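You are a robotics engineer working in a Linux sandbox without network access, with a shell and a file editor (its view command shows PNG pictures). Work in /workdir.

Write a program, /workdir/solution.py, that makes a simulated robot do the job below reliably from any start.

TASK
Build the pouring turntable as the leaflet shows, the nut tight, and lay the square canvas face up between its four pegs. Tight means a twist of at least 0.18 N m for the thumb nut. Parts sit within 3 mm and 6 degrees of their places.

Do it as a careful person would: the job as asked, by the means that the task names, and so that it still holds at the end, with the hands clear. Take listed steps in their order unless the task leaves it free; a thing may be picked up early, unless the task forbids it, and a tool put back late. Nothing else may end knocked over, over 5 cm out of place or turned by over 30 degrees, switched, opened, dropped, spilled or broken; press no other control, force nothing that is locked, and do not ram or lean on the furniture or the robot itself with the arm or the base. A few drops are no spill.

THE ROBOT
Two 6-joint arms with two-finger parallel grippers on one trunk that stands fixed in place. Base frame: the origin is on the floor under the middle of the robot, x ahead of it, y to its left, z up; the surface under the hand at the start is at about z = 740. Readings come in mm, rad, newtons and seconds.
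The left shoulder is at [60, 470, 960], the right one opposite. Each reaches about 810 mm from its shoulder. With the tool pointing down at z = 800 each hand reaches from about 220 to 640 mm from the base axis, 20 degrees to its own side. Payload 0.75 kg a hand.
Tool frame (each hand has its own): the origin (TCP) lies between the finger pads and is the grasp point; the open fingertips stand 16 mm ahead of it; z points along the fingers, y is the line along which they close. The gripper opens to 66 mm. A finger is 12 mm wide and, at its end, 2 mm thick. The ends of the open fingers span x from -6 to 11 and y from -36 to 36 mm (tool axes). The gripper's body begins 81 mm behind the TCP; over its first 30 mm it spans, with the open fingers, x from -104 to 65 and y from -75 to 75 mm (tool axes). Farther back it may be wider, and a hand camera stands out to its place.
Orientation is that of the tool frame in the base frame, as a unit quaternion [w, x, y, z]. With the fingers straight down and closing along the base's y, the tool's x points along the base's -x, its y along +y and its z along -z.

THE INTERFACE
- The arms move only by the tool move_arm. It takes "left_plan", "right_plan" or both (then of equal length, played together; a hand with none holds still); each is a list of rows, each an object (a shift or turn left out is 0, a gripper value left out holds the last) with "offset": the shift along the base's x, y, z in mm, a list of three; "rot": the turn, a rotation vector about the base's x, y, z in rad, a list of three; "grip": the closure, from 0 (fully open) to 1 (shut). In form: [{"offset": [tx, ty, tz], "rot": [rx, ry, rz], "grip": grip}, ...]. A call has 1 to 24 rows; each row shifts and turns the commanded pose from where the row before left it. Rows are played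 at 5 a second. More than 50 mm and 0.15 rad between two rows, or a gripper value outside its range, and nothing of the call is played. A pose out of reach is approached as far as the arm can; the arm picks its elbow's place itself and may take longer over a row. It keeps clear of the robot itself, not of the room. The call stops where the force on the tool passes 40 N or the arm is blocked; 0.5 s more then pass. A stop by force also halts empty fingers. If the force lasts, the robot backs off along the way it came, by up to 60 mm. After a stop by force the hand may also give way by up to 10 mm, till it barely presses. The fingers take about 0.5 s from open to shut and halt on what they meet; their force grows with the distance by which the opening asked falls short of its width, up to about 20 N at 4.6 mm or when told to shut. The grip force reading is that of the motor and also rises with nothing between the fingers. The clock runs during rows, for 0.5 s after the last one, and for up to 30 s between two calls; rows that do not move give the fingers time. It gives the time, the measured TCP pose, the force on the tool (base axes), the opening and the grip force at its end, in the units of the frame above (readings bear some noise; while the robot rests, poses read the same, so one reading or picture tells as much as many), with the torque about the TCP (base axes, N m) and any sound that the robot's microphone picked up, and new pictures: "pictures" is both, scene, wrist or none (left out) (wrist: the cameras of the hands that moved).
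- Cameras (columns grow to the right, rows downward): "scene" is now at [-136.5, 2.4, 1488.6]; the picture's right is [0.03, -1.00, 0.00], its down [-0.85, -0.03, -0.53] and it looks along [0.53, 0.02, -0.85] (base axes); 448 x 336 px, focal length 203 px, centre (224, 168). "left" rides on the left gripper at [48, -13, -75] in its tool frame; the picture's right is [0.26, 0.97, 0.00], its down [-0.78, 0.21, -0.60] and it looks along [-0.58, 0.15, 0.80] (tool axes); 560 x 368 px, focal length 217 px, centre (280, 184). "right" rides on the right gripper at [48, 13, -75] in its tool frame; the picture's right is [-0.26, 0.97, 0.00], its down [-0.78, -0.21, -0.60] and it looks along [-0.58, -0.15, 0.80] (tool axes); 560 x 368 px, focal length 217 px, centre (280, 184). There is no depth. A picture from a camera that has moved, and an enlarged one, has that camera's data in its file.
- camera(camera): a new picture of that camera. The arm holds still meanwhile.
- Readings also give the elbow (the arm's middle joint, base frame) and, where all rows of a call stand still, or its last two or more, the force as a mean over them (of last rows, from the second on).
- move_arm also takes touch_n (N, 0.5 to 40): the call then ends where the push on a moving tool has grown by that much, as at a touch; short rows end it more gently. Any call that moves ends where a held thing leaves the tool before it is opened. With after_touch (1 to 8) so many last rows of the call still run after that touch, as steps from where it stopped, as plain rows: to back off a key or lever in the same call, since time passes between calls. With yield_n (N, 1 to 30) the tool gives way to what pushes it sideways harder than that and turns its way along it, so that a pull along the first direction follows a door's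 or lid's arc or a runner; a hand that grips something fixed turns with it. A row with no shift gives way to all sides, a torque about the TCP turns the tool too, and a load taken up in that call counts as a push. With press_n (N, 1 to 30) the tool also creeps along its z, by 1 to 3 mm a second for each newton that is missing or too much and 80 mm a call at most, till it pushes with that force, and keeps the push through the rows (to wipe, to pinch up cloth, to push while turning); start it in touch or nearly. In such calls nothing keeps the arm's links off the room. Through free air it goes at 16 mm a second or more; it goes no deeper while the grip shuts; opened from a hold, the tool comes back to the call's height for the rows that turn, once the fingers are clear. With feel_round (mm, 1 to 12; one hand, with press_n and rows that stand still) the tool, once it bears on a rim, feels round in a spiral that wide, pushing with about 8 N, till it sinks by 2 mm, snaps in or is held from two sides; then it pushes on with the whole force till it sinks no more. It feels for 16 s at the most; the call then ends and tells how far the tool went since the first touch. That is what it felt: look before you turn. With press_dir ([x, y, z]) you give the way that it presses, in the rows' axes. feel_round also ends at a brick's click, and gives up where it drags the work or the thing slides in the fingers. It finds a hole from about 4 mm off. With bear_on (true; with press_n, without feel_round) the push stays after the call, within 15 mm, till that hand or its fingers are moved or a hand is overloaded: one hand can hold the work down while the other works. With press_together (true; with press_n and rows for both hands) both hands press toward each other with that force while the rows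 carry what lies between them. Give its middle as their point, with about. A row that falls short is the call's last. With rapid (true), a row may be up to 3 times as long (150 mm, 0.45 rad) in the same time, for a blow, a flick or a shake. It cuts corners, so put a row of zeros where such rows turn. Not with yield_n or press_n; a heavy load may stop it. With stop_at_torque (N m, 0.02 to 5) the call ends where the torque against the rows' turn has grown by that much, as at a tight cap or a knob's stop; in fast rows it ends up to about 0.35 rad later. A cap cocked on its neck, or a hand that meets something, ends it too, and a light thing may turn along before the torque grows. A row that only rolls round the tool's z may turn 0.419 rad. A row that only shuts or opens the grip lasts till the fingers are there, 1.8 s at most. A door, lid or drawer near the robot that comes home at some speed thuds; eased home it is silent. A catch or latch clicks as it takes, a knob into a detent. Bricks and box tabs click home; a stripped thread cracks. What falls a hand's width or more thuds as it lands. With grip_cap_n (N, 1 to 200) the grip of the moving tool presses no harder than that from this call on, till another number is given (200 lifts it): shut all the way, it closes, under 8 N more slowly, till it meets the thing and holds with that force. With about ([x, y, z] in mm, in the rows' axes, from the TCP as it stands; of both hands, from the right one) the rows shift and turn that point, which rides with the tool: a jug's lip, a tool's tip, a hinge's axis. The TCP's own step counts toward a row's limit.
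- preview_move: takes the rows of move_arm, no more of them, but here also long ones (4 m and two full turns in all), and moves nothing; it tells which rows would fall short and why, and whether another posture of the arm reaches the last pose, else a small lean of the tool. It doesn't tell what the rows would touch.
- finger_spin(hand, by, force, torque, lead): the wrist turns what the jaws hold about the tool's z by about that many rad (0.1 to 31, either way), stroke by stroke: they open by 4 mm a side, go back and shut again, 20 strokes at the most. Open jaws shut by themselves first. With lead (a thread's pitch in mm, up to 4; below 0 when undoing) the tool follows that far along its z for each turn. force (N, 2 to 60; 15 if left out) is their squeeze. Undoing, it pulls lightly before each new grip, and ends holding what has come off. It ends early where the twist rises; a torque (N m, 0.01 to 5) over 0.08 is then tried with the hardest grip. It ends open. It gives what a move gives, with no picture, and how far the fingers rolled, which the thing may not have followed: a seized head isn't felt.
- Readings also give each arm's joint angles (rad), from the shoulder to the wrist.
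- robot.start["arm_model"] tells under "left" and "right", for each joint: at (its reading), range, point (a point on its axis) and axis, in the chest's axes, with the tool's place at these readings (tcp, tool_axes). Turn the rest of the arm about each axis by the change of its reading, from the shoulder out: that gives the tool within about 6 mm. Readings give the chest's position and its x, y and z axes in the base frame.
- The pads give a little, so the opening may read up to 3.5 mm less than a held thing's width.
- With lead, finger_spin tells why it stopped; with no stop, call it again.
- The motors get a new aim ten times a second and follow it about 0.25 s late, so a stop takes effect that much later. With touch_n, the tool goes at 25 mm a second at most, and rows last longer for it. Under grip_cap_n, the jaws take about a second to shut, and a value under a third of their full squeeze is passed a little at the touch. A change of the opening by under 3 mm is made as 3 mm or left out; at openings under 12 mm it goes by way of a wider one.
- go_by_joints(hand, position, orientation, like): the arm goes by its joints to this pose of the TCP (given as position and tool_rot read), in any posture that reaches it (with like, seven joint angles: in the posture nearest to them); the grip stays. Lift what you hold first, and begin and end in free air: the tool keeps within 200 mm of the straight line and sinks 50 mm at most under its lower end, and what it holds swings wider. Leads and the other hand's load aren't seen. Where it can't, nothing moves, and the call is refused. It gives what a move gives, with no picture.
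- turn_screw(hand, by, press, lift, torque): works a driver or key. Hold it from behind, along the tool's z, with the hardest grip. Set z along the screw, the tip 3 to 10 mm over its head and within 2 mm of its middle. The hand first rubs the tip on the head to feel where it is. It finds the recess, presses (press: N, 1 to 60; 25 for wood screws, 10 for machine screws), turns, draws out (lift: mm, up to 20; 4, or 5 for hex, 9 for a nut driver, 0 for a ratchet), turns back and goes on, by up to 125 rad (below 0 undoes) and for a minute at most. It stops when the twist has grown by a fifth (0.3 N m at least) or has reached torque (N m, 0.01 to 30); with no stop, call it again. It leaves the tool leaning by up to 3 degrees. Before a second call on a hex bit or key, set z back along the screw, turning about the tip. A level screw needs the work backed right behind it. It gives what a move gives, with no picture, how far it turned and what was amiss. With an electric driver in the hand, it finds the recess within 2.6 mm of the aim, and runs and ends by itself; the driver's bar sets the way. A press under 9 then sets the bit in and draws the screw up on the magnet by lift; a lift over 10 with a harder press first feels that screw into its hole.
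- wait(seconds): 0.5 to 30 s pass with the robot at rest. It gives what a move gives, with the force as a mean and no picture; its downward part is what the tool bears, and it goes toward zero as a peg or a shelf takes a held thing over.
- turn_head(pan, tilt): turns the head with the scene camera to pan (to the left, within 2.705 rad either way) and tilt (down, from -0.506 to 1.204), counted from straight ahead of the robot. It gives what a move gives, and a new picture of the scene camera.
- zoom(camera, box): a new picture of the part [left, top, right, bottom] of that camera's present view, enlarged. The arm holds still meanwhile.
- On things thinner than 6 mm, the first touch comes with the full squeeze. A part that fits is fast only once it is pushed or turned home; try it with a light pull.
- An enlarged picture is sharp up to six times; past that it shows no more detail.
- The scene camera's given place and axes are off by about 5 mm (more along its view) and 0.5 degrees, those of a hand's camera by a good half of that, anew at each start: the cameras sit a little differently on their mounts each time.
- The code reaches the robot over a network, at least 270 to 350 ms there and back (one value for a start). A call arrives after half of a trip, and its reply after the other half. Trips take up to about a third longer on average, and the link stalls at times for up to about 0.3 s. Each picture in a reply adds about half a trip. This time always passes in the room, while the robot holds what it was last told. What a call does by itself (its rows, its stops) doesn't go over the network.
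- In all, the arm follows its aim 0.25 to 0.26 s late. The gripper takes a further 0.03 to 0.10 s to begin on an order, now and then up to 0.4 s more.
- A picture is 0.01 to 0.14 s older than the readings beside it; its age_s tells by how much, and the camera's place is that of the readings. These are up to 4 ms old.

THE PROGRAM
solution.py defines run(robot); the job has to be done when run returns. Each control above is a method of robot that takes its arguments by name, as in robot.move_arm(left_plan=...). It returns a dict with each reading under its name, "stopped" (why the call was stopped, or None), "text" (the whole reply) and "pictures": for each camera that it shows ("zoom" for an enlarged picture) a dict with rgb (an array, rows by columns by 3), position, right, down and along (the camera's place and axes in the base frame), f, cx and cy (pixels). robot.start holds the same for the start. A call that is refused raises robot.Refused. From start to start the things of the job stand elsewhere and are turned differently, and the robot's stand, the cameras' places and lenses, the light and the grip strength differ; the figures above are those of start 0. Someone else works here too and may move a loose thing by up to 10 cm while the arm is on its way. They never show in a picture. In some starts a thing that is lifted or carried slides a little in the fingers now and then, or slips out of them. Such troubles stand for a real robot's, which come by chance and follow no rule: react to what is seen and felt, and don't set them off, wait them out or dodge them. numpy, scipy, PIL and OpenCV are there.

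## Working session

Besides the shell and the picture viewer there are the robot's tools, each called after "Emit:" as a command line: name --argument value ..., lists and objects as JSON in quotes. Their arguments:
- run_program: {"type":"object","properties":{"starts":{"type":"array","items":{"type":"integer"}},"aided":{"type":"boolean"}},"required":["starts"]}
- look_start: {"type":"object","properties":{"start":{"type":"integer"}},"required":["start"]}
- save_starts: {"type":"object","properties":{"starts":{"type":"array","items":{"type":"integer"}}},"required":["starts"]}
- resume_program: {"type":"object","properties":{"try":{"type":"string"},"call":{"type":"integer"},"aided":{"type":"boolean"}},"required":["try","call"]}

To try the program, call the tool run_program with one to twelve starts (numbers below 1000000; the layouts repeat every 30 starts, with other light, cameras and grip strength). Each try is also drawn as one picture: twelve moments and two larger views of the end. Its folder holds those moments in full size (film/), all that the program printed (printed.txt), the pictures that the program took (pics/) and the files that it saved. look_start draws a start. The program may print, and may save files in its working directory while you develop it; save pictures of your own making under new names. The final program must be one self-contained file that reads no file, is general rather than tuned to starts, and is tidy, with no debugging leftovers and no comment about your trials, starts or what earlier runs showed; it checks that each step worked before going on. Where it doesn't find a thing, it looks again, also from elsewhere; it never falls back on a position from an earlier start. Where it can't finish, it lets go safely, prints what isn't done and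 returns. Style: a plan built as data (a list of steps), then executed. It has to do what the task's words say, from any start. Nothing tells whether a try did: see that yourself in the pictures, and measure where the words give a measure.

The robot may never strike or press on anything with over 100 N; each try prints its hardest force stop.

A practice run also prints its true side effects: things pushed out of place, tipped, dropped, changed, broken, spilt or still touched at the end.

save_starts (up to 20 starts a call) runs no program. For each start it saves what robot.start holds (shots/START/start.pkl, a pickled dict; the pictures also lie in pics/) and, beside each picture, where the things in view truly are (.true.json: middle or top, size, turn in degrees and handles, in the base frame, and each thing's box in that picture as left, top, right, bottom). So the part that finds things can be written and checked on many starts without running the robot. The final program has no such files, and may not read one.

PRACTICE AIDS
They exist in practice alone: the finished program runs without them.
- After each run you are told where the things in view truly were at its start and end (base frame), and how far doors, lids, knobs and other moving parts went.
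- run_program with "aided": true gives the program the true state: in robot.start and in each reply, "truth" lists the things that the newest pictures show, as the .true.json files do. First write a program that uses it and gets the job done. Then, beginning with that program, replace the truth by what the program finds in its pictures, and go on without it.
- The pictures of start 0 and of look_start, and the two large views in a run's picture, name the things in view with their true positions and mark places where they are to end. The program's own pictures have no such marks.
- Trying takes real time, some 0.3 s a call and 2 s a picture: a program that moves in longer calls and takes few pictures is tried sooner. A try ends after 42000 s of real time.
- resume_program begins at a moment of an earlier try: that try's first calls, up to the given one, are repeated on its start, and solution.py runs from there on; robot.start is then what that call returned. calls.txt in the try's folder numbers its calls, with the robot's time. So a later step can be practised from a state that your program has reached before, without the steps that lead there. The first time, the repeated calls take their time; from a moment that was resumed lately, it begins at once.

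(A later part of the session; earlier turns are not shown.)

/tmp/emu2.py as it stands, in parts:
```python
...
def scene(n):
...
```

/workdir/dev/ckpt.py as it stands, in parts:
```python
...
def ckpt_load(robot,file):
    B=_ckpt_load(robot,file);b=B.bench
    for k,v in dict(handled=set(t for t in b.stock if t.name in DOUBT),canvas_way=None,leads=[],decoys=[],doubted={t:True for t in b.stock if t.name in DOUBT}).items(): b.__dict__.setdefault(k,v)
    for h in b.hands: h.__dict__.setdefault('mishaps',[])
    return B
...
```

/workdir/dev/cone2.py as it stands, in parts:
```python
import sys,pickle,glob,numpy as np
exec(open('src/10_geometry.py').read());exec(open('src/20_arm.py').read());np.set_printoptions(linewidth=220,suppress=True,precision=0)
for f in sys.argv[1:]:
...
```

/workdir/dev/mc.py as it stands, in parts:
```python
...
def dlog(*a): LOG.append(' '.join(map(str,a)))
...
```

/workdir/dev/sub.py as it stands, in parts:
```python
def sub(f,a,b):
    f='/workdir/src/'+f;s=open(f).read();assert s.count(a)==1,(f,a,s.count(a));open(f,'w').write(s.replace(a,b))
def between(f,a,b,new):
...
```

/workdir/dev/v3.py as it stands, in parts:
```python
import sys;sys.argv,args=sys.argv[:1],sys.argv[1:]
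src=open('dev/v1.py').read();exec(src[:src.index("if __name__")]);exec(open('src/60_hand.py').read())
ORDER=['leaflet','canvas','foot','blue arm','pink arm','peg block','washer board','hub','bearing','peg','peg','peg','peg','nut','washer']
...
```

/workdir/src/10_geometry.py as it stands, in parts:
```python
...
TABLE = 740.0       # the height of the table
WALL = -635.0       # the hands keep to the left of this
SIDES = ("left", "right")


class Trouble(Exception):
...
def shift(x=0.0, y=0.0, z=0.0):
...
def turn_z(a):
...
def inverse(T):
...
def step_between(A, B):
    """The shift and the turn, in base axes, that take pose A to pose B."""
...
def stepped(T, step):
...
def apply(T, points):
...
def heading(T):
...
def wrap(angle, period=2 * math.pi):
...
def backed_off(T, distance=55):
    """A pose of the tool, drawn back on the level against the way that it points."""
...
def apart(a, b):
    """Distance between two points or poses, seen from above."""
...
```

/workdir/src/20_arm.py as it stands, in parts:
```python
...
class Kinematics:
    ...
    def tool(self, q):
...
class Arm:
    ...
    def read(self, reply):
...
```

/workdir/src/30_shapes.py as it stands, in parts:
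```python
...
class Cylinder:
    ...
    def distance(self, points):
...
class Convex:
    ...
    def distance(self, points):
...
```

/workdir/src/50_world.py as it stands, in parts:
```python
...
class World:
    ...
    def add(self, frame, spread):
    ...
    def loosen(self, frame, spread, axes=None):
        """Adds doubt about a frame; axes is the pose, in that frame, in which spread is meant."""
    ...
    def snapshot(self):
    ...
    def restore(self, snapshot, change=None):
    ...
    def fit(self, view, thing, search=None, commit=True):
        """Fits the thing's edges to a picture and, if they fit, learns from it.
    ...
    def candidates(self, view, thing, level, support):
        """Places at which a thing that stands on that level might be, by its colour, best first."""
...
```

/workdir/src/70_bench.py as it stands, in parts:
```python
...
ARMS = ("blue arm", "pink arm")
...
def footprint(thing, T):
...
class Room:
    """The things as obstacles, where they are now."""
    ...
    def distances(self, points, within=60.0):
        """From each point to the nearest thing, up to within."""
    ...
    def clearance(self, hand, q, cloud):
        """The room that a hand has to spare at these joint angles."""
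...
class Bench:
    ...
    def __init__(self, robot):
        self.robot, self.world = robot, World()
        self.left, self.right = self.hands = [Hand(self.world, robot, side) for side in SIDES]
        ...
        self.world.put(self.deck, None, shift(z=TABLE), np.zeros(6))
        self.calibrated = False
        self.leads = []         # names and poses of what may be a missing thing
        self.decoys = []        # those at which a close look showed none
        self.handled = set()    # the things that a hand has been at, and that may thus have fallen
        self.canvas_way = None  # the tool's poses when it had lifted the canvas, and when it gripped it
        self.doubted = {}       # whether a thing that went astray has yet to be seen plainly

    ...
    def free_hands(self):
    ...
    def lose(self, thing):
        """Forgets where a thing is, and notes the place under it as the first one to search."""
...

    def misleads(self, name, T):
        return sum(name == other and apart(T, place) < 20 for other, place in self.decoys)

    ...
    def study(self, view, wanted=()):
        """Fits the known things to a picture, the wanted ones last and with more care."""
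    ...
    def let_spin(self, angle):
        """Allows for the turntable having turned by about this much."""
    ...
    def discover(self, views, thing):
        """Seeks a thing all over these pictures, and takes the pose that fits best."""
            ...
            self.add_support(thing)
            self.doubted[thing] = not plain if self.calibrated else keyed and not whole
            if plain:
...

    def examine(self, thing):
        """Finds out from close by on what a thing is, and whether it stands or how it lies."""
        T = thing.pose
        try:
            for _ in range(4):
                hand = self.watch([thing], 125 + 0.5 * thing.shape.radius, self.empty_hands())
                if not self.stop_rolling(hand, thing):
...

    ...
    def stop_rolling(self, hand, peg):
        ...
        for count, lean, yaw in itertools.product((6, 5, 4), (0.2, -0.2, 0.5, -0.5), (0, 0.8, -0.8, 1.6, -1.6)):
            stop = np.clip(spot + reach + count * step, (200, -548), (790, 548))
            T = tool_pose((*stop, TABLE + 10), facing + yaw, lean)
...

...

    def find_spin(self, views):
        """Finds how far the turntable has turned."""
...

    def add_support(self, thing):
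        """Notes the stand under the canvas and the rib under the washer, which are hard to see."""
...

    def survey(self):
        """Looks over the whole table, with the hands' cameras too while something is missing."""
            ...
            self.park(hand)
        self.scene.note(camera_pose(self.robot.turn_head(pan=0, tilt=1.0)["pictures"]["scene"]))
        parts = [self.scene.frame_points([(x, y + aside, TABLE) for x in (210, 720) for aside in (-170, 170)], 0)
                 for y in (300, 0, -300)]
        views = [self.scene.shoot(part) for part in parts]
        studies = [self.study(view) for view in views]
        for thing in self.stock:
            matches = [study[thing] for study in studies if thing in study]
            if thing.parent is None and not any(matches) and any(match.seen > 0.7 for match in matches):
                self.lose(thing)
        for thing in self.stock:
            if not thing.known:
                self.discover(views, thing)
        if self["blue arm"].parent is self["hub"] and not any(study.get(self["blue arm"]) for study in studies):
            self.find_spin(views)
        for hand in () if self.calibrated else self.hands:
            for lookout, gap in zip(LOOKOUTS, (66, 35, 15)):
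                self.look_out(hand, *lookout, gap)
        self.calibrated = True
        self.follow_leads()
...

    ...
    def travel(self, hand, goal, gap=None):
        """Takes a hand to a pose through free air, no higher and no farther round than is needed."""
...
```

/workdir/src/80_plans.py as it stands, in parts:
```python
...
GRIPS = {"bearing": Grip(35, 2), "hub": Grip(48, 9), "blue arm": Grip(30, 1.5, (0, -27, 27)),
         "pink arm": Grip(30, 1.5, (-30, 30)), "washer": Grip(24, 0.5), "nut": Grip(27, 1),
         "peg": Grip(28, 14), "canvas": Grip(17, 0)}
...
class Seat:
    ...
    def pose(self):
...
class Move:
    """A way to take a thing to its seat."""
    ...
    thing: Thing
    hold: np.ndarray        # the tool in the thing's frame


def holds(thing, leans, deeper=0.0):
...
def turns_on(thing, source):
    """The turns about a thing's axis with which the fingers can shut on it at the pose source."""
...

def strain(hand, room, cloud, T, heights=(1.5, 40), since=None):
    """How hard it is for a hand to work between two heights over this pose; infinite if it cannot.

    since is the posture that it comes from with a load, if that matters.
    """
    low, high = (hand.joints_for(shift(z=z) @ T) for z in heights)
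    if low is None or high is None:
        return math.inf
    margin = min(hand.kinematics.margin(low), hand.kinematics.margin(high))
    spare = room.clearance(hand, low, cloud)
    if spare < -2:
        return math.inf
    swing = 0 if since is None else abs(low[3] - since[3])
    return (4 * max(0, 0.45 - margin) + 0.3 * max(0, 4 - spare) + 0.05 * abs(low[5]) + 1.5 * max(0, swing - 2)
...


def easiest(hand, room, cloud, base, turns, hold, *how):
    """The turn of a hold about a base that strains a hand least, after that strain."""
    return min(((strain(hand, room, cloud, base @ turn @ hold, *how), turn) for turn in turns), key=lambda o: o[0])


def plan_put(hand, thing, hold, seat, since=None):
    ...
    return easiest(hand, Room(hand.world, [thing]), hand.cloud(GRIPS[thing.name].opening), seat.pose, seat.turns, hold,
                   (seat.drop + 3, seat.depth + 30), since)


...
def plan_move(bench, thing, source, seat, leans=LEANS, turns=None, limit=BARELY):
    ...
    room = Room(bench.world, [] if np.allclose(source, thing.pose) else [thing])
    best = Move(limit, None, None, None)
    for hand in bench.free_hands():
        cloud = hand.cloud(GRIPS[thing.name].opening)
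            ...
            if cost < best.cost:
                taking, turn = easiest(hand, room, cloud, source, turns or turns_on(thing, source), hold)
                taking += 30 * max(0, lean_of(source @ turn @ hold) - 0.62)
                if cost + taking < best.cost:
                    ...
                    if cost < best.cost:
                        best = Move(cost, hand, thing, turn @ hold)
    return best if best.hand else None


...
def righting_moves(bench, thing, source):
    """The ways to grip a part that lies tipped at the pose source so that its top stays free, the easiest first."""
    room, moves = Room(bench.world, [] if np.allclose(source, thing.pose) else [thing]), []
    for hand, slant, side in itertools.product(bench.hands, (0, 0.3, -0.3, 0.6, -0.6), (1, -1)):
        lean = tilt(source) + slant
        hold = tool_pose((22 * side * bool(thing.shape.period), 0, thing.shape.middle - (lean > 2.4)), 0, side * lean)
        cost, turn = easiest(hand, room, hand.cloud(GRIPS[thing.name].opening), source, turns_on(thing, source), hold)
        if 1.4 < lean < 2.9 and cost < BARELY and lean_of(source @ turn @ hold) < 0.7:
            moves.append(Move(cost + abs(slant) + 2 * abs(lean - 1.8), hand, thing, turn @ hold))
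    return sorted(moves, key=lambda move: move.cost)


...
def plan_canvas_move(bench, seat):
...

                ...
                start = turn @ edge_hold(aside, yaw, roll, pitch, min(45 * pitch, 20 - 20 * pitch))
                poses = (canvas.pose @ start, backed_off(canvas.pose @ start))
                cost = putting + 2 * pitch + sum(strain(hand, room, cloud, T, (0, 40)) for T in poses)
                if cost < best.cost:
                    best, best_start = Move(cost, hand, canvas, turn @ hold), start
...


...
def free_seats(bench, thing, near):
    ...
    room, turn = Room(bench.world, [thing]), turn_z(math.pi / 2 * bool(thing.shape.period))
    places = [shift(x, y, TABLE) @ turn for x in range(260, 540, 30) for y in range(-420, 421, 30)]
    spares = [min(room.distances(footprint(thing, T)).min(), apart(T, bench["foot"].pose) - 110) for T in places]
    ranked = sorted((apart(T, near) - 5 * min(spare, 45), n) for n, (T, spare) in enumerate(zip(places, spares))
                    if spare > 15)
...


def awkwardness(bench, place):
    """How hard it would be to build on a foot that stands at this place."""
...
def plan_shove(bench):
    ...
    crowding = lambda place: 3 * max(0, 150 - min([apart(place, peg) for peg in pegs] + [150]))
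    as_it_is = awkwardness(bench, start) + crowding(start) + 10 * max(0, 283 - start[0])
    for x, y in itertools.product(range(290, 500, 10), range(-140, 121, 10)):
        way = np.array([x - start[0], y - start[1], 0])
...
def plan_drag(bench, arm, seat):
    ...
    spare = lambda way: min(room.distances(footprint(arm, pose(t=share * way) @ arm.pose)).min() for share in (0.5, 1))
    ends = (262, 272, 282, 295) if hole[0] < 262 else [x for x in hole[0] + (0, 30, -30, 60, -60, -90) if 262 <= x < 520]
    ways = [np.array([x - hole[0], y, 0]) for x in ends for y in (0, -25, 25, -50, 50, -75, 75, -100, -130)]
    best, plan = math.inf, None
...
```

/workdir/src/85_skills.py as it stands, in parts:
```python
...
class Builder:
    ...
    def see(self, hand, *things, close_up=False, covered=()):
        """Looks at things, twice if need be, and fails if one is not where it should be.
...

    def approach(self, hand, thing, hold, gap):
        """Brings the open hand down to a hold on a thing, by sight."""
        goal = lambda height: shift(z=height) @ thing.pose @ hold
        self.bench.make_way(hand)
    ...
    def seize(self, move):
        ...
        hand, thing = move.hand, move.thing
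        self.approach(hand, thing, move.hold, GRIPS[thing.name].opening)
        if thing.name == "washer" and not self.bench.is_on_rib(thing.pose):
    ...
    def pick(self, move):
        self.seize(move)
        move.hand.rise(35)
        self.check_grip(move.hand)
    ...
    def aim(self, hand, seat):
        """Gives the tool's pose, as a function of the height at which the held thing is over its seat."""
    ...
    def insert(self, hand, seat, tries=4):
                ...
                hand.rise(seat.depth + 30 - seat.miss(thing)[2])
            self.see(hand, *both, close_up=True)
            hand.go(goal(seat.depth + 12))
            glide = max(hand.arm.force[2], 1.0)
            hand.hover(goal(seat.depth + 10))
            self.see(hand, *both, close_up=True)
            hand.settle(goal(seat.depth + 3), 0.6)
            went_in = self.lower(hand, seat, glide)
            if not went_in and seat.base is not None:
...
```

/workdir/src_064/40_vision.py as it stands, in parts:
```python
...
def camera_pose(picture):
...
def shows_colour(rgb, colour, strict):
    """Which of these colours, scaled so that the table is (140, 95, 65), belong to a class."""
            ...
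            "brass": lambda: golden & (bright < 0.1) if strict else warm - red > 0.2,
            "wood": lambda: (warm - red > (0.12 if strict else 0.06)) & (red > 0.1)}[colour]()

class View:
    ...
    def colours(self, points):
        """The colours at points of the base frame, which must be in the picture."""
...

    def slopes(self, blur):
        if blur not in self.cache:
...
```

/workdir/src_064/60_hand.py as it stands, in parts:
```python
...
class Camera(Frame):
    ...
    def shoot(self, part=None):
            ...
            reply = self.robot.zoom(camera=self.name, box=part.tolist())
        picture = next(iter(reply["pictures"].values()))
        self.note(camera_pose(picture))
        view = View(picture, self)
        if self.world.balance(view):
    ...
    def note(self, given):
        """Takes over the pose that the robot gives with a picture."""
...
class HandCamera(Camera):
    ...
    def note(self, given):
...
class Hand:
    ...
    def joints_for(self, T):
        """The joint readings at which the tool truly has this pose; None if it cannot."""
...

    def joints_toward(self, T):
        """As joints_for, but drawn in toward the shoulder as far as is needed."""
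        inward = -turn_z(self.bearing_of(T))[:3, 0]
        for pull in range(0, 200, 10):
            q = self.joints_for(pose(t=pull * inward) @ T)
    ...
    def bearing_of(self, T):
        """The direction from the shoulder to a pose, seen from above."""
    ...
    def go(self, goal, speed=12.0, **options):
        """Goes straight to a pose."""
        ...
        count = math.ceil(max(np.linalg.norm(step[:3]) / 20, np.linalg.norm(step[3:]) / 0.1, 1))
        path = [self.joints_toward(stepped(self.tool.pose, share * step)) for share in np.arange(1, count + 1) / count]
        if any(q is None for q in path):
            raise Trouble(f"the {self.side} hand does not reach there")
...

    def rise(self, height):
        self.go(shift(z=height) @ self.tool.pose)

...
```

```bash
cd /workdir && python3 - <<'E'
exec(open('/workdir/dev/sub.py').read())
sub('10_geometry.py','''SIDES = ("left", "right")
''','''SIDES = ("left", "right")
UP = np.array([0, 0, 1.0])
''')
# colours, table edge
sub('40_vision.py','''            "wood": lambda:''','''            "table": lambda: (np.abs(red - 0.39) < wide) & (np.abs(warm - 0.38) < wide),
            "wood": lambda:''')
sub('40_vision.py','''    def slopes(self, blur):''','''    def table_front(self):
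        """How far ahead the table begins."""
        x, y = np.mgrid[190:320:2, -400:401:50]
        bare = shows_colour(self.colours(np.c_[x.ravel(), y.ravel(), np.full(x.size, TABLE)]), "table", False)
        return x[(bare.reshape(x.shape).mean(1) > 0.4).argmax(), 0]

    def slopes(self, blur):''')
# hand
sub('60_hand.py','''    def joints_toward(self, T):
        """As joints_for, but drawn in toward the shoulder as far as is needed."""
        inward = -turn_z(self.bearing_of(T))[:3, 0]
        for pull in range(0, 200, 10):''','''    def joints_toward(self, T, most=190):
        """As joints_for, but drawn in toward the shoulder as far as is needed, up to most."""
        inward = -turn_z(self.bearing_of(T))[:3, 0]
        for pull in range(0, most + 1, 10):''')
sub('60_hand.py','''        path = [self.joints_toward(stepped(self.tool.pose, share * step)) for share in np.arange(1, count + 1) / count]
''','''        path = [self.joints_toward(stepped(self.tool.pose, n / count * step), 30) for n in range(1, count + 1)]
''')
sub('60_hand.py','''    def rise(self, height):
        self.go(shift(z=height) @ self.tool.pose)''','''    def rise(self, height, way=UP):
        self.go(pose(t=height * way) @ self.tool.pose)''')
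# bench
sub('70_bench.py','''        self.calibrated = False
''','''        self.calibrated = False
        self.front = None       # how far ahead the table begins
''')
sub('70_bench.py','''        self.handled = set()    # the things that a hand has been at, and that may thus have fallen
''','''        self.suspects = set()   # the things that may have fallen, since a hand was at them or they look amiss
''')
import re
for f in ('70_bench.py','85_skills.py'):
    p='/workdir/src/'+f;s=open(p).read();open(p,'w').write(s.replace('.handled','.suspects'))
sub('70_bench.py','''    def misleads(self, name, T):''','''    def way_out(self, thing, T):
        """The way to lift a thing from this pose, for each mm of height: aslant if the canvas hangs over it."""
        canvas, points = self["canvas"], footprint(thing, T)
        if not canvas.known or T[2, 3] > canvas.pose[2, 3] - 10:
            return UP
        outward = (T[:3, 3] - canvas.pose[:3, 3]) * (1, 1, 0) / max(apart(T, canvas.pose), 1)
        for way in UP + np.outer((0, 0.8, 1.2, 1.6), outward):
            lifted = np.vstack([points + height * way for height in range(10, 50, 5)])
            if canvas.shape.solids[0].distance(apply(inverse(canvas.pose), lifted)).min() > 6:
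                break
        return way

    def misleads(self, name, T):''')
sub('70_bench.py','''self.doubted[thing] = not plain if self.calibrated else keyed and not whole''','''self.doubted[thing] = most < 0.6 or (not plain if self.calibrated else keyed and not whole)''')
sub('70_bench.py','''        T = thing.pose
        try:
            for _ in range(4):''','''        T = thing.pose
        self.suspects.add(thing)
        try:
            for _ in range(4):''')
sub('70_bench.py','''count * step, (200, -548), (790, 548))''','''count * step, (self.front, -548), (790, 548))''')
sub('70_bench.py','''        self.scene.note(camera_pose(self.robot.turn_head(pan=0, tilt=1.0)["pictures"]["scene"]))
''','''        picture = self.robot.turn_head(pan=0, tilt=1.0)["pictures"]["scene"]
        self.scene.note(camera_pose(picture))
''')
sub('70_bench.py','''            matches = [study[thing] for study in studies if thing in study]
            if thing.parent is None and not any(matches) and any(match.seen > 0.7 for match in matches):
                self.lose(thing)
        for thing in self.stock:
            if not thing.known:
                self.discover(views, thing)
        if self["blue arm"].parent is self["hub"] and not any(study.get(self["blue arm"]) for study in studies):
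            self.find_spin(views)
''','''            matches = [study[thing] for study in studies if thing in study]
            in_view = any(match.seen > (0.5 if thing.name == "foot" else 0.7) for match in matches)
            if thing.parent is None and in_view and not any(match and match.score > 0.47 for match in matches):
                self.lose(thing)
        for thing in self.stock:
            if not thing.known:
                self.discover(views, thing)
        if self["blue arm"].parent is self["hub"]:
            self.find_spin(views)
        self.front = self.front or self.scene.view_of(picture).table_front()
        dlog('  front', self.front)
''')
sub('60_hand.py','''        picture = next(iter(reply["pictures"].values()))
        self.note(camera_pose(picture))
''','''        return self.view_of(next(iter(reply["pictures"].values())))

    def view_of(self, picture):
        self.note(camera_pose(picture))
''')
# plans
sub('80_plans.py','''    hold: np.ndarray        # the tool in the thing's frame
''','''    hold: np.ndarray        # the tool in the thing's frame
    way: np.ndarray = field(default_factory=lambda: UP)     # by which the hand comes and goes
''')
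sub('80_plans.py','''def strain(hand, room, cloud, T, heights=(1.5, 40), since=None):
    """How hard it is for a hand to work between two heights over this pose; infinite if it cannot.

    since is the posture that it comes from with a load, if that matters.
    """
    low, high = (hand.joints_for(shift(z=z) @ T) for z in heights)
    if low is None or high is None:
        return math.inf
    margin = min(hand.kinematics.margin(low), hand.kinematics.margin(high))
    spare = room.clearance(hand, low, cloud)
    if spare < -2:
        return math.inf
    swing''','''def strain(hand, room, cloud, T, heights=(1.5, 40), since=None, way=UP):
    """How hard it is for a hand to work between two heights on a way from this pose; infinite if it cannot.

    since is the posture that it comes from with a load, if that matters.
    """
    path = [hand.joints_for(pose(t=z * way) @ T) for z in np.linspace(*heights, 1 + math.ceil(np.ptp(heights) / 14))]
    if any(q is None for q in path):
        return math.inf
    low, margin, spare = path[0], min(map(hand.kinematics.margin, path)), math.inf
    for q in path:
        spare = min(spare, room.clearance(hand, q, cloud))
        if spare < -2:
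            return math.inf
    swing''')
sub('80_plans.py','''def easiest(hand, room, cloud, base, turns, hold, *how):''','''def easiest(hand, room, cloud, base, turns, hold, **how):''')
sub('80_plans.py','''base @ turn @ hold, *how), turn)''','''base @ turn @ hold, **how), turn)''')
sub('80_plans.py','''                   (seat.drop + 3, seat.depth + 30), since)''','''                   heights=(seat.drop + 3, seat.depth + 30), since=since)''')
sub('80_plans.py','''    best = Move(limit, None, None, None)
    for hand in bench.free_hands():''','''    best, way = Move(limit, None, None, None), bench.way_out(thing, source)
    for hand in bench.free_hands():''')
sub('80_plans.py','''turns or turns_on(thing, source), hold)
''','''turns or turns_on(thing, source), hold, way=way)
''')
sub('80_plans.py','''best = Move(cost, hand, thing, turn @ hold)
    return best if''','''best = Move(cost, hand, thing, turn @ hold, way)
    return best if''')
sub('80_plans.py','''    room, moves = Room(bench.world, [] if np.allclose(source, thing.pose) else [thing]), []
''','''    room, moves = Room(bench.world, [] if np.allclose(source, thing.pose) else [thing]), []
    turns, way = turns_on(thing, source), bench.way_out(thing, source)
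''')
sub('80_plans.py','''source, turns_on(thing, source), hold)
        if 1.4''','''source, turns, hold, way=way)
        if 1.4''')
sub('80_plans.py','''hand, thing, turn @ hold))
    return sorted''','''hand, thing, turn @ hold, way))
    return sorted''')
sub('80_plans.py','''                poses = (canvas.pose @ start, backed_off(canvas.pose @ start))
                cost = putting + 2 * pitch + sum(strain(hand, room, cloud, T, (0, 40)) for T in poses)
''','''                cost = (putting + 2 * pitch + strain(hand, room, cloud, canvas.pose @ start, (0, 0))
                        + strain(hand, room, cloud, backed_off(canvas.pose @ start), (0, 40)))
''')
sub('80_plans.py','''    places = [shift(x, y, TABLE) @ turn for x in range(260, 540, 30) for y in range(-420, 421, 30)]
    spares = [min(room.distances(footprint(thing, T)).min(), apart(T, bench["foot"].pose) - 110) for T in places]
''','''    places = [shift(x, y, TABLE) @ turn for x in range(max(260, bench.front + 45), 540, 30) for y in range(-420, 421, 30)]
    spares = [min(*(room.distances(footprint(thing, shift(z=z) @ T)).min() for z in (0, 40)),
                  apart(T, bench["foot"].pose) - 110) for T in places]
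''')
sub('80_plans.py','''    as_it_is = awkwardness(bench, start) + crowding(start) + 10 * max(0, 283 - start[0])
    for x, y in itertools.product(range(290, 500, 10), range(-140, 121, 10)):''','''    nearest = max(290, bench.front + 68)
    as_it_is = awkwardness(bench, start) + crowding(start) + 10 * max(0, nearest - 7 - start[0])
    for x, y in itertools.product(range(nearest, 500, 10), range(-140, 121, 10)):''')
sub('80_plans.py','''    ends = (262, 272, 282, 295) if hole[0] < 262 else [x for x in hole[0] + (0, 30, -30, 60, -60, -90) if 262 <= x < 520]
''','''    ends = [x for x in hole[0] + (0, 30, -30, 60, -60, -90) if max(262, bench.front + 35) <= x < 520]
    ends = (262, 272, 282, 295) if hole[0] < 262 else ends
''')
# skills
sub('85_skills.py','''    def approach(self, hand, thing, hold, gap):
        """Brings the open hand down to a hold on a thing, by sight."""
        goal = lambda height: shift(z=height) @ thing.pose @ hold''','''    def approach(self, hand, thing, hold, gap, way=UP):
        """Brings the open hand down to a hold on a thing, by sight."""
        goal = lambda height: pose(t=height * way) @ thing.pose @ hold''')
sub('85_skills.py','''self.approach(hand, thing, move.hold, GRIPS[thing.name].opening)''','''self.approach(hand, thing, move.hold, GRIPS[thing.name].opening, move.way)''')
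sub('85_skills.py','''move.hand.rise(35)''','''move.hand.rise(35, move.way)''')
sub('85_skills.py','''            self.see(hand, *both, close_up=True)
            hand.go(goal(seat.depth + 12))''','''            self.see(hand, *both, close_up=True)
            if np.linalg.norm(step_between(hand.tool.pose, goal(0))[3:]) > 0.2:     # it sits askew in the fingers
                dlog('   askew', step_between(hand.tool.pose, goal(0)))
                goal = self.aim(hand, seat)
                self.bench.travel(hand, goal(seat.depth + 30))
                self.see(hand, *both, close_up=True)
            hand.go(goal(seat.depth + 12))''')
E
sed -i "s/dict(handled=set(/dict(front=215,suspects=b.__dict__.get('handled') or set(/" dev/ckpt.py
dev/build.sh ""; python3 /tmp/emu2.py 2>&1 | cut -c1-220 | tail -22; grep -n "strain(" src/*.py | cut -c1-170
```

```text
266 #0 pic0 right: pink arm 0.81/3.1, canvas! 0.24/0.7, washer 0.76/3.4, *foot! 0.00/0.0, *hub 0.40/0.8 foot [290.09  39.07 740.44] hub [290.3   38.8  781.16] yaw -153.2 tilt 0.009
267 #0 pic0 right: washer 0.81/4.3, *foot! 0.00/0.0, *hub 0.62/2.0 foot [289.84  38.89 740.44] hub [290.21  38.62 781.15] yaw -153.4 tilt 0.007
289 #0 pic0 right: *foot 0.55/0.4, *hub! 0.00/0.0, *nut 0.64/3.3 foot [288.29  38.47 740.51] hub [288.74  38.1  781.22] yaw -153.4 tilt 0.008
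295 #0 pic0 right: *foot! 0.00/0.0, *hub 0.40/1.1, *nut 0.66/0.8 foot [288.86  39.02 740.75] hub [289.47  38.91 781.48] yaw -153.4 tilt 0.010
303 #0 pic0 right: pink arm! 0.13/2.2, blue arm! 0.15/0.4, washer! 0.14/0.3, *foot! 0.03/0.2, *hub! 0.00/0.0, *nut 0.76/0.5 foot [288.7   38.99 740.73] hub [289.29  38.86 781.45] yaw -153.4 tilt 0.010
304 #0 pic0 right: pink arm! 0.09/2.6, blue arm! 0.18/2.8, washer! 0.08/0.7, *foot! 0.01/0.4, *hub! 0.00/0.0, *nut 0.76/0.4 foot [288.7   38.99 740.73] hub [289.3   38.86 781.45] yaw -153.4 tilt 0.010
#0 pic0 scene: pink arm 0.37/3.2, blue arm! 0.32/3.6, foot! 0.31/2.5
#0 pic0 scene: pink arm! 0.25/2.8, blue arm 0.37/4.0, foot 0.38/3.6
#0 pic0 scene: 
  front 215
foot [289.49  40.66 740.67] hub [289.55  40.78 781.39] yaw -145.7
317 #0 pic0 right: pink arm! 0.03/0.2, blue arm! 0.06/1.3, *foot! 0.05/0.3, *hub! 0.00/0.0, *nut 0.76/0.4 foot [289.34  40.61 740.68] hub [289.37  40.73 781.41] yaw -145.8 tilt 0.003
318 #0 pic0 right: pink arm! 0.06/0.7, blue arm! 0.09/0.4, *foot! 0.07/0.6, *hub! 0.00/0.0, *nut 0.83/0.4 foot [289.13  40.64 740.7 ] hub [289.15  40.76 781.42] yaw -145.7 tilt 0.003
#0 pic0 scene: pink arm 0.66/4.8, foot 0.37/2.5
#0 pic0 scene: foot 0.36/3.2, washer 0.40/3.1
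#0 pic0 scene: 
  front 215
foot [289.78  41.86 740.68] hub [289.83  42.   781.41] yaw -143.8
359 #0 pic0 right: pink arm! 0.04/0.8, blue arm! 0.05/2.1, washer! 0.19/2.4, *foot! 0.06/0.3, *hub! 0.17/1.5, *nut! 0.29/0.8 foot [289.72  41.92 740.68] hub [289.73  42.09 781.41] yaw -143.8 tilt 0.005
360 #0 pic0 right: pink arm! 0.08/1.7, blue arm! 0.19/2.7, washer! 0.23/0.7, *foot! 0.08/0.4, *hub! 0.17/0.7, *nut 0.59/2.2 foot [289.69  41.93 740.69] hub [289.7   42.09 781.42] yaw -143.8 tilt 0.005
src/70_bench.py:313:            if strain(hand, room, cloud, T) < BARELY:
src/80_plans.py:80:def strain(hand, room, cloud, T, heights=(1.5, 40), since=None, way=UP):
src/80_plans.py:100:    return min(((strain(hand, room, cloud, base @ turn @ hold, **how), turn) for turn in turns), key=lambda o: o[0])
src/80_plans.py:138:    costs = [strain(giver, room, cloud, T @ hold, (-25, 25)) + (T[2, 3] - 910) / 100
src/80_plans.py:201:                cost = (putting + 2 * pitch + strain(hand, room, cloud, canvas.pose @ start, (0, 0))
src/80_plans.py:202:                        + strain(hand, room, cloud, backed_off(canvas.pose @ start), (0, 40)))
src/80_plans.py:219:            plans.append((strain(hand, room, cloud, T) + abs(yaw) + 0.05 * max(0, 30 - spare), bench[name], hold))
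src/80_plans.py:244:        cost = strain(hand, room, hand.cloud(hand.OPEN), T, (-12, 12))
src/80_plans.py:295:            cost += sum(strain(hand, room, cloud, pose(t=share * way) @ T) for share in (0, 0.5, 1))
src/80_plans.py:323:                cost += sum(strain(hand, room, hand.cloud(0), pose(t=share * way) @ T) for share in (0, 0.5, 1))
```

```bash
cd /workdir && python3 - <<'E'
exec(open('/workdir/dev/sub.py').read())
s=open('src/70_bench.py').read()
a=s.index('    def find_spin(');b=s.index('    def add_support(')
s=s[:a]+'''    def find_turntable(self, views):
        """Finds by its cross arms where the turntable stands, and how far it has turned."""
        foot, blue, search = self["foot"], self["blue arm"], [3, 3, 0, 0, 0, 0.04]
        arms = [self[name] for name in ARMS if self[name].root is foot]
        before, covariance = self.world.snapshot(), self.world.covariance.copy()
        self.world.loosen(foot, [8, 8, 0, 0, 0, 0])
        self.let_spin(0.1)
        most, best = 0.4, None
        for view, arm in itertools.product(views, arms):
            for T in self.world.candidates(view, arm, arm.pose[2, 3], foot):
                blue.local = blue.local @ turn_z(wrap(heading(T) - heading(arm.pose), math.pi))
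                foot.local = shift(*(T[:2, 3] - arm.pose[:2, 3])) @ foot.local
                matches = [self.world.fit(view, one, search, commit=False) for one in arms]
                merit = min(bool(match) * match.score * math.sqrt(match.seen) for match in matches)
                if merit > most:
                    most, best = merit, (view, self.world.snapshot())
                self.world.restore(before)
        dlog('  turntable', round(most, 2), bool(best))
        if best is None:
            self.world.covariance = covariance
            return
        self.world.restore(best[1])
        for arm in arms:
            self.world.fit(best[0], arm, search)

'''+s[b:]
open('src/70_bench.py','w').write(s)
sub('70_bench.py','''        studies = [self.study(view) for view in views]
        for thing in self.stock:
            matches = [study[thing] for study in studies if thing in study]
            in_view = any(match.seen > (0.5 if thing.name == "foot" else 0.7) for match in matches)
            if thing.parent is None and in_view and not any(match and match.score > 0.47 for match in matches):
                self.lose(thing)
        for thing in self.stock:
            if not thing.known:
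                self.discover(views, thing)
        if self["blue arm"].parent is self["hub"]:
            self.find_spin(views)
''','''        self.review(views)
        for thing in self.stock:
            if not thing.known:
                self.discover(views, thing)
''')
sub('70_bench.py','''    def survey(self):''','''    def review(self, views):
        """Gives up the places of the things that these pictures do not bear out."""
        matches = [pair for view in views for pair in self.study(view).items()]
        amiss = {thing for thing, match in matches if match.seen > 0.7 or thing.name in ("foot", *ARMS) and match.seen > 0.3}
        amiss -= {thing for thing, match in matches if match and match.score > 0.47}
        if self["blue arm"].parent is self["hub"] and amiss & {self["foot"], self["blue arm"]}:
            self.find_turntable(views)
            amiss.discard(self["foot"])
        for thing in self.stock:
            if thing in amiss and thing.parent is None:
                self.lose(thing)

    def survey(self):''')
E
dev/build.sh ""; python3 /tmp/emu2.py 2>&1 | cut -c1-220 | tail -17
```

```text
303 #0 pic0 right: pink arm! 0.13/2.2, blue arm! 0.15/0.4, washer! 0.14/0.3, *foot! 0.03/0.2, *hub! 0.00/0.0, *nut 0.76/0.5 foot [288.7   38.99 740.73] hub [289.29  38.86 781.45] yaw -153.4 tilt 0.010
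304 #0 pic0 right: pink arm! 0.09/2.6, blue arm! 0.18/2.8, washer! 0.08/0.7, *foot! 0.01/0.4, *hub! 0.00/0.0, *nut 0.76/0.4 foot [288.7   38.99 740.73] hub [289.3   38.86 781.45] yaw -153.4 tilt 0.010
#0 pic0 scene: pink arm 0.37/3.2, blue arm! 0.32/3.6, foot! 0.31/2.5
#0 pic0 scene: pink arm! 0.25/2.8, blue arm 0.37/4.0, foot 0.38/3.6
#0 pic0 scene: 
  turntable 0.77 True
  front 215
foot [300.46  58.27 740.7 ] hub [300.52  58.37 781.43] yaw -143.3
317 #0 pic0 right: blue arm 0.78/3.3, washer 0.88/3.4, *foot 0.61/1.2, *hub 0.72/0.7, *nut 0.75/0.4 foot [302.09  58.98 740.61] hub [302.32  58.95 781.33] yaw -143.7 tilt 0.002
318 #0 pic0 right: *foot 0.66/0.1, *hub! 0.00/0.0, *nut 0.83/0.4 foot [301.62  59.08 740.64] hub [301.85  59.05 781.37] yaw -143.7 tilt 0.004
#0 pic0 scene: foot 0.59/0.7
#0 pic0 scene: foot 0.58/1.2, hub! 0.29/1.1
#0 pic0 scene: 
  front 215
foot [301.2   58.85 740.62] hub [301.33  58.81 781.34] yaw -143.7
359 #0 pic0 right: *foot 0.58/1.4, *hub! 0.00/0.0, *nut! 0.29/0.8 foot [301.24  59.1  740.61] hub [301.46  59.08 781.28] yaw -143.9 tilt 0.005
360 #0 pic0 right: *foot 0.61/0.5, *hub! 0.00/0.0, *nut 0.59/2.3 foot [301.13  59.17 740.54] hub [301.38  59.15 781.2 ] yaw -143.9 tilt 0.005
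```

```bash
cd /workdir && ls && ls src && wc -l src/*.py && cat dev/build.sh && ls runs | tail -15
```

```text
dev
final_065.py
listtruth.py
pics
runs
shots
solution.py
src
src_042
src_046
src_048
src_051
src_059
src_064
start0
state_0_0.pkl
state_121_2.pkl
state_164_3.pkl
state_183_4.pkl
state_227_5.pkl
state_232_6.pkl
state_24_1.pkl
state_264_7.pkl
state_60_2.pkl
state_86_1.pkl
state_98_3.pkl
state_98_4.pkl
10_geometry.py
20_arm.py
30_shapes.py
40_vision.py
50_world.py
60_hand.py
70_bench.py
80_plans.py
85_skills.py
90_plan.py
   129 src/10_geometry.py
   133 src/20_arm.py
   234 src/30_shapes.py
   103 src/40_vision.py
   377 src/50_world.py
   223 src/60_hand.py
   464 src/70_bench.py
   328 src/80_plans.py
   620 src/85_skills.py
    77 src/90_plan.py
  2688 total
#!/bin/bash
# build.sh "extra python" [experiment file]
cd /workdir; cat src/*.py dev/rec.py dev/ckpt.py dev/main.py $2 > solution.py; echo "$1" >> solution.py; python3 -c "import solution" && python3 -m pyflakes solution.py 2>/dev/null | head
062_start92
063_start44
064_start44
065_start20
065_start21
065_start22
065_start23
065_start24
065_start25
065_start26
065_start27
065_start28
065_start29
066_start20
066_start23
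```

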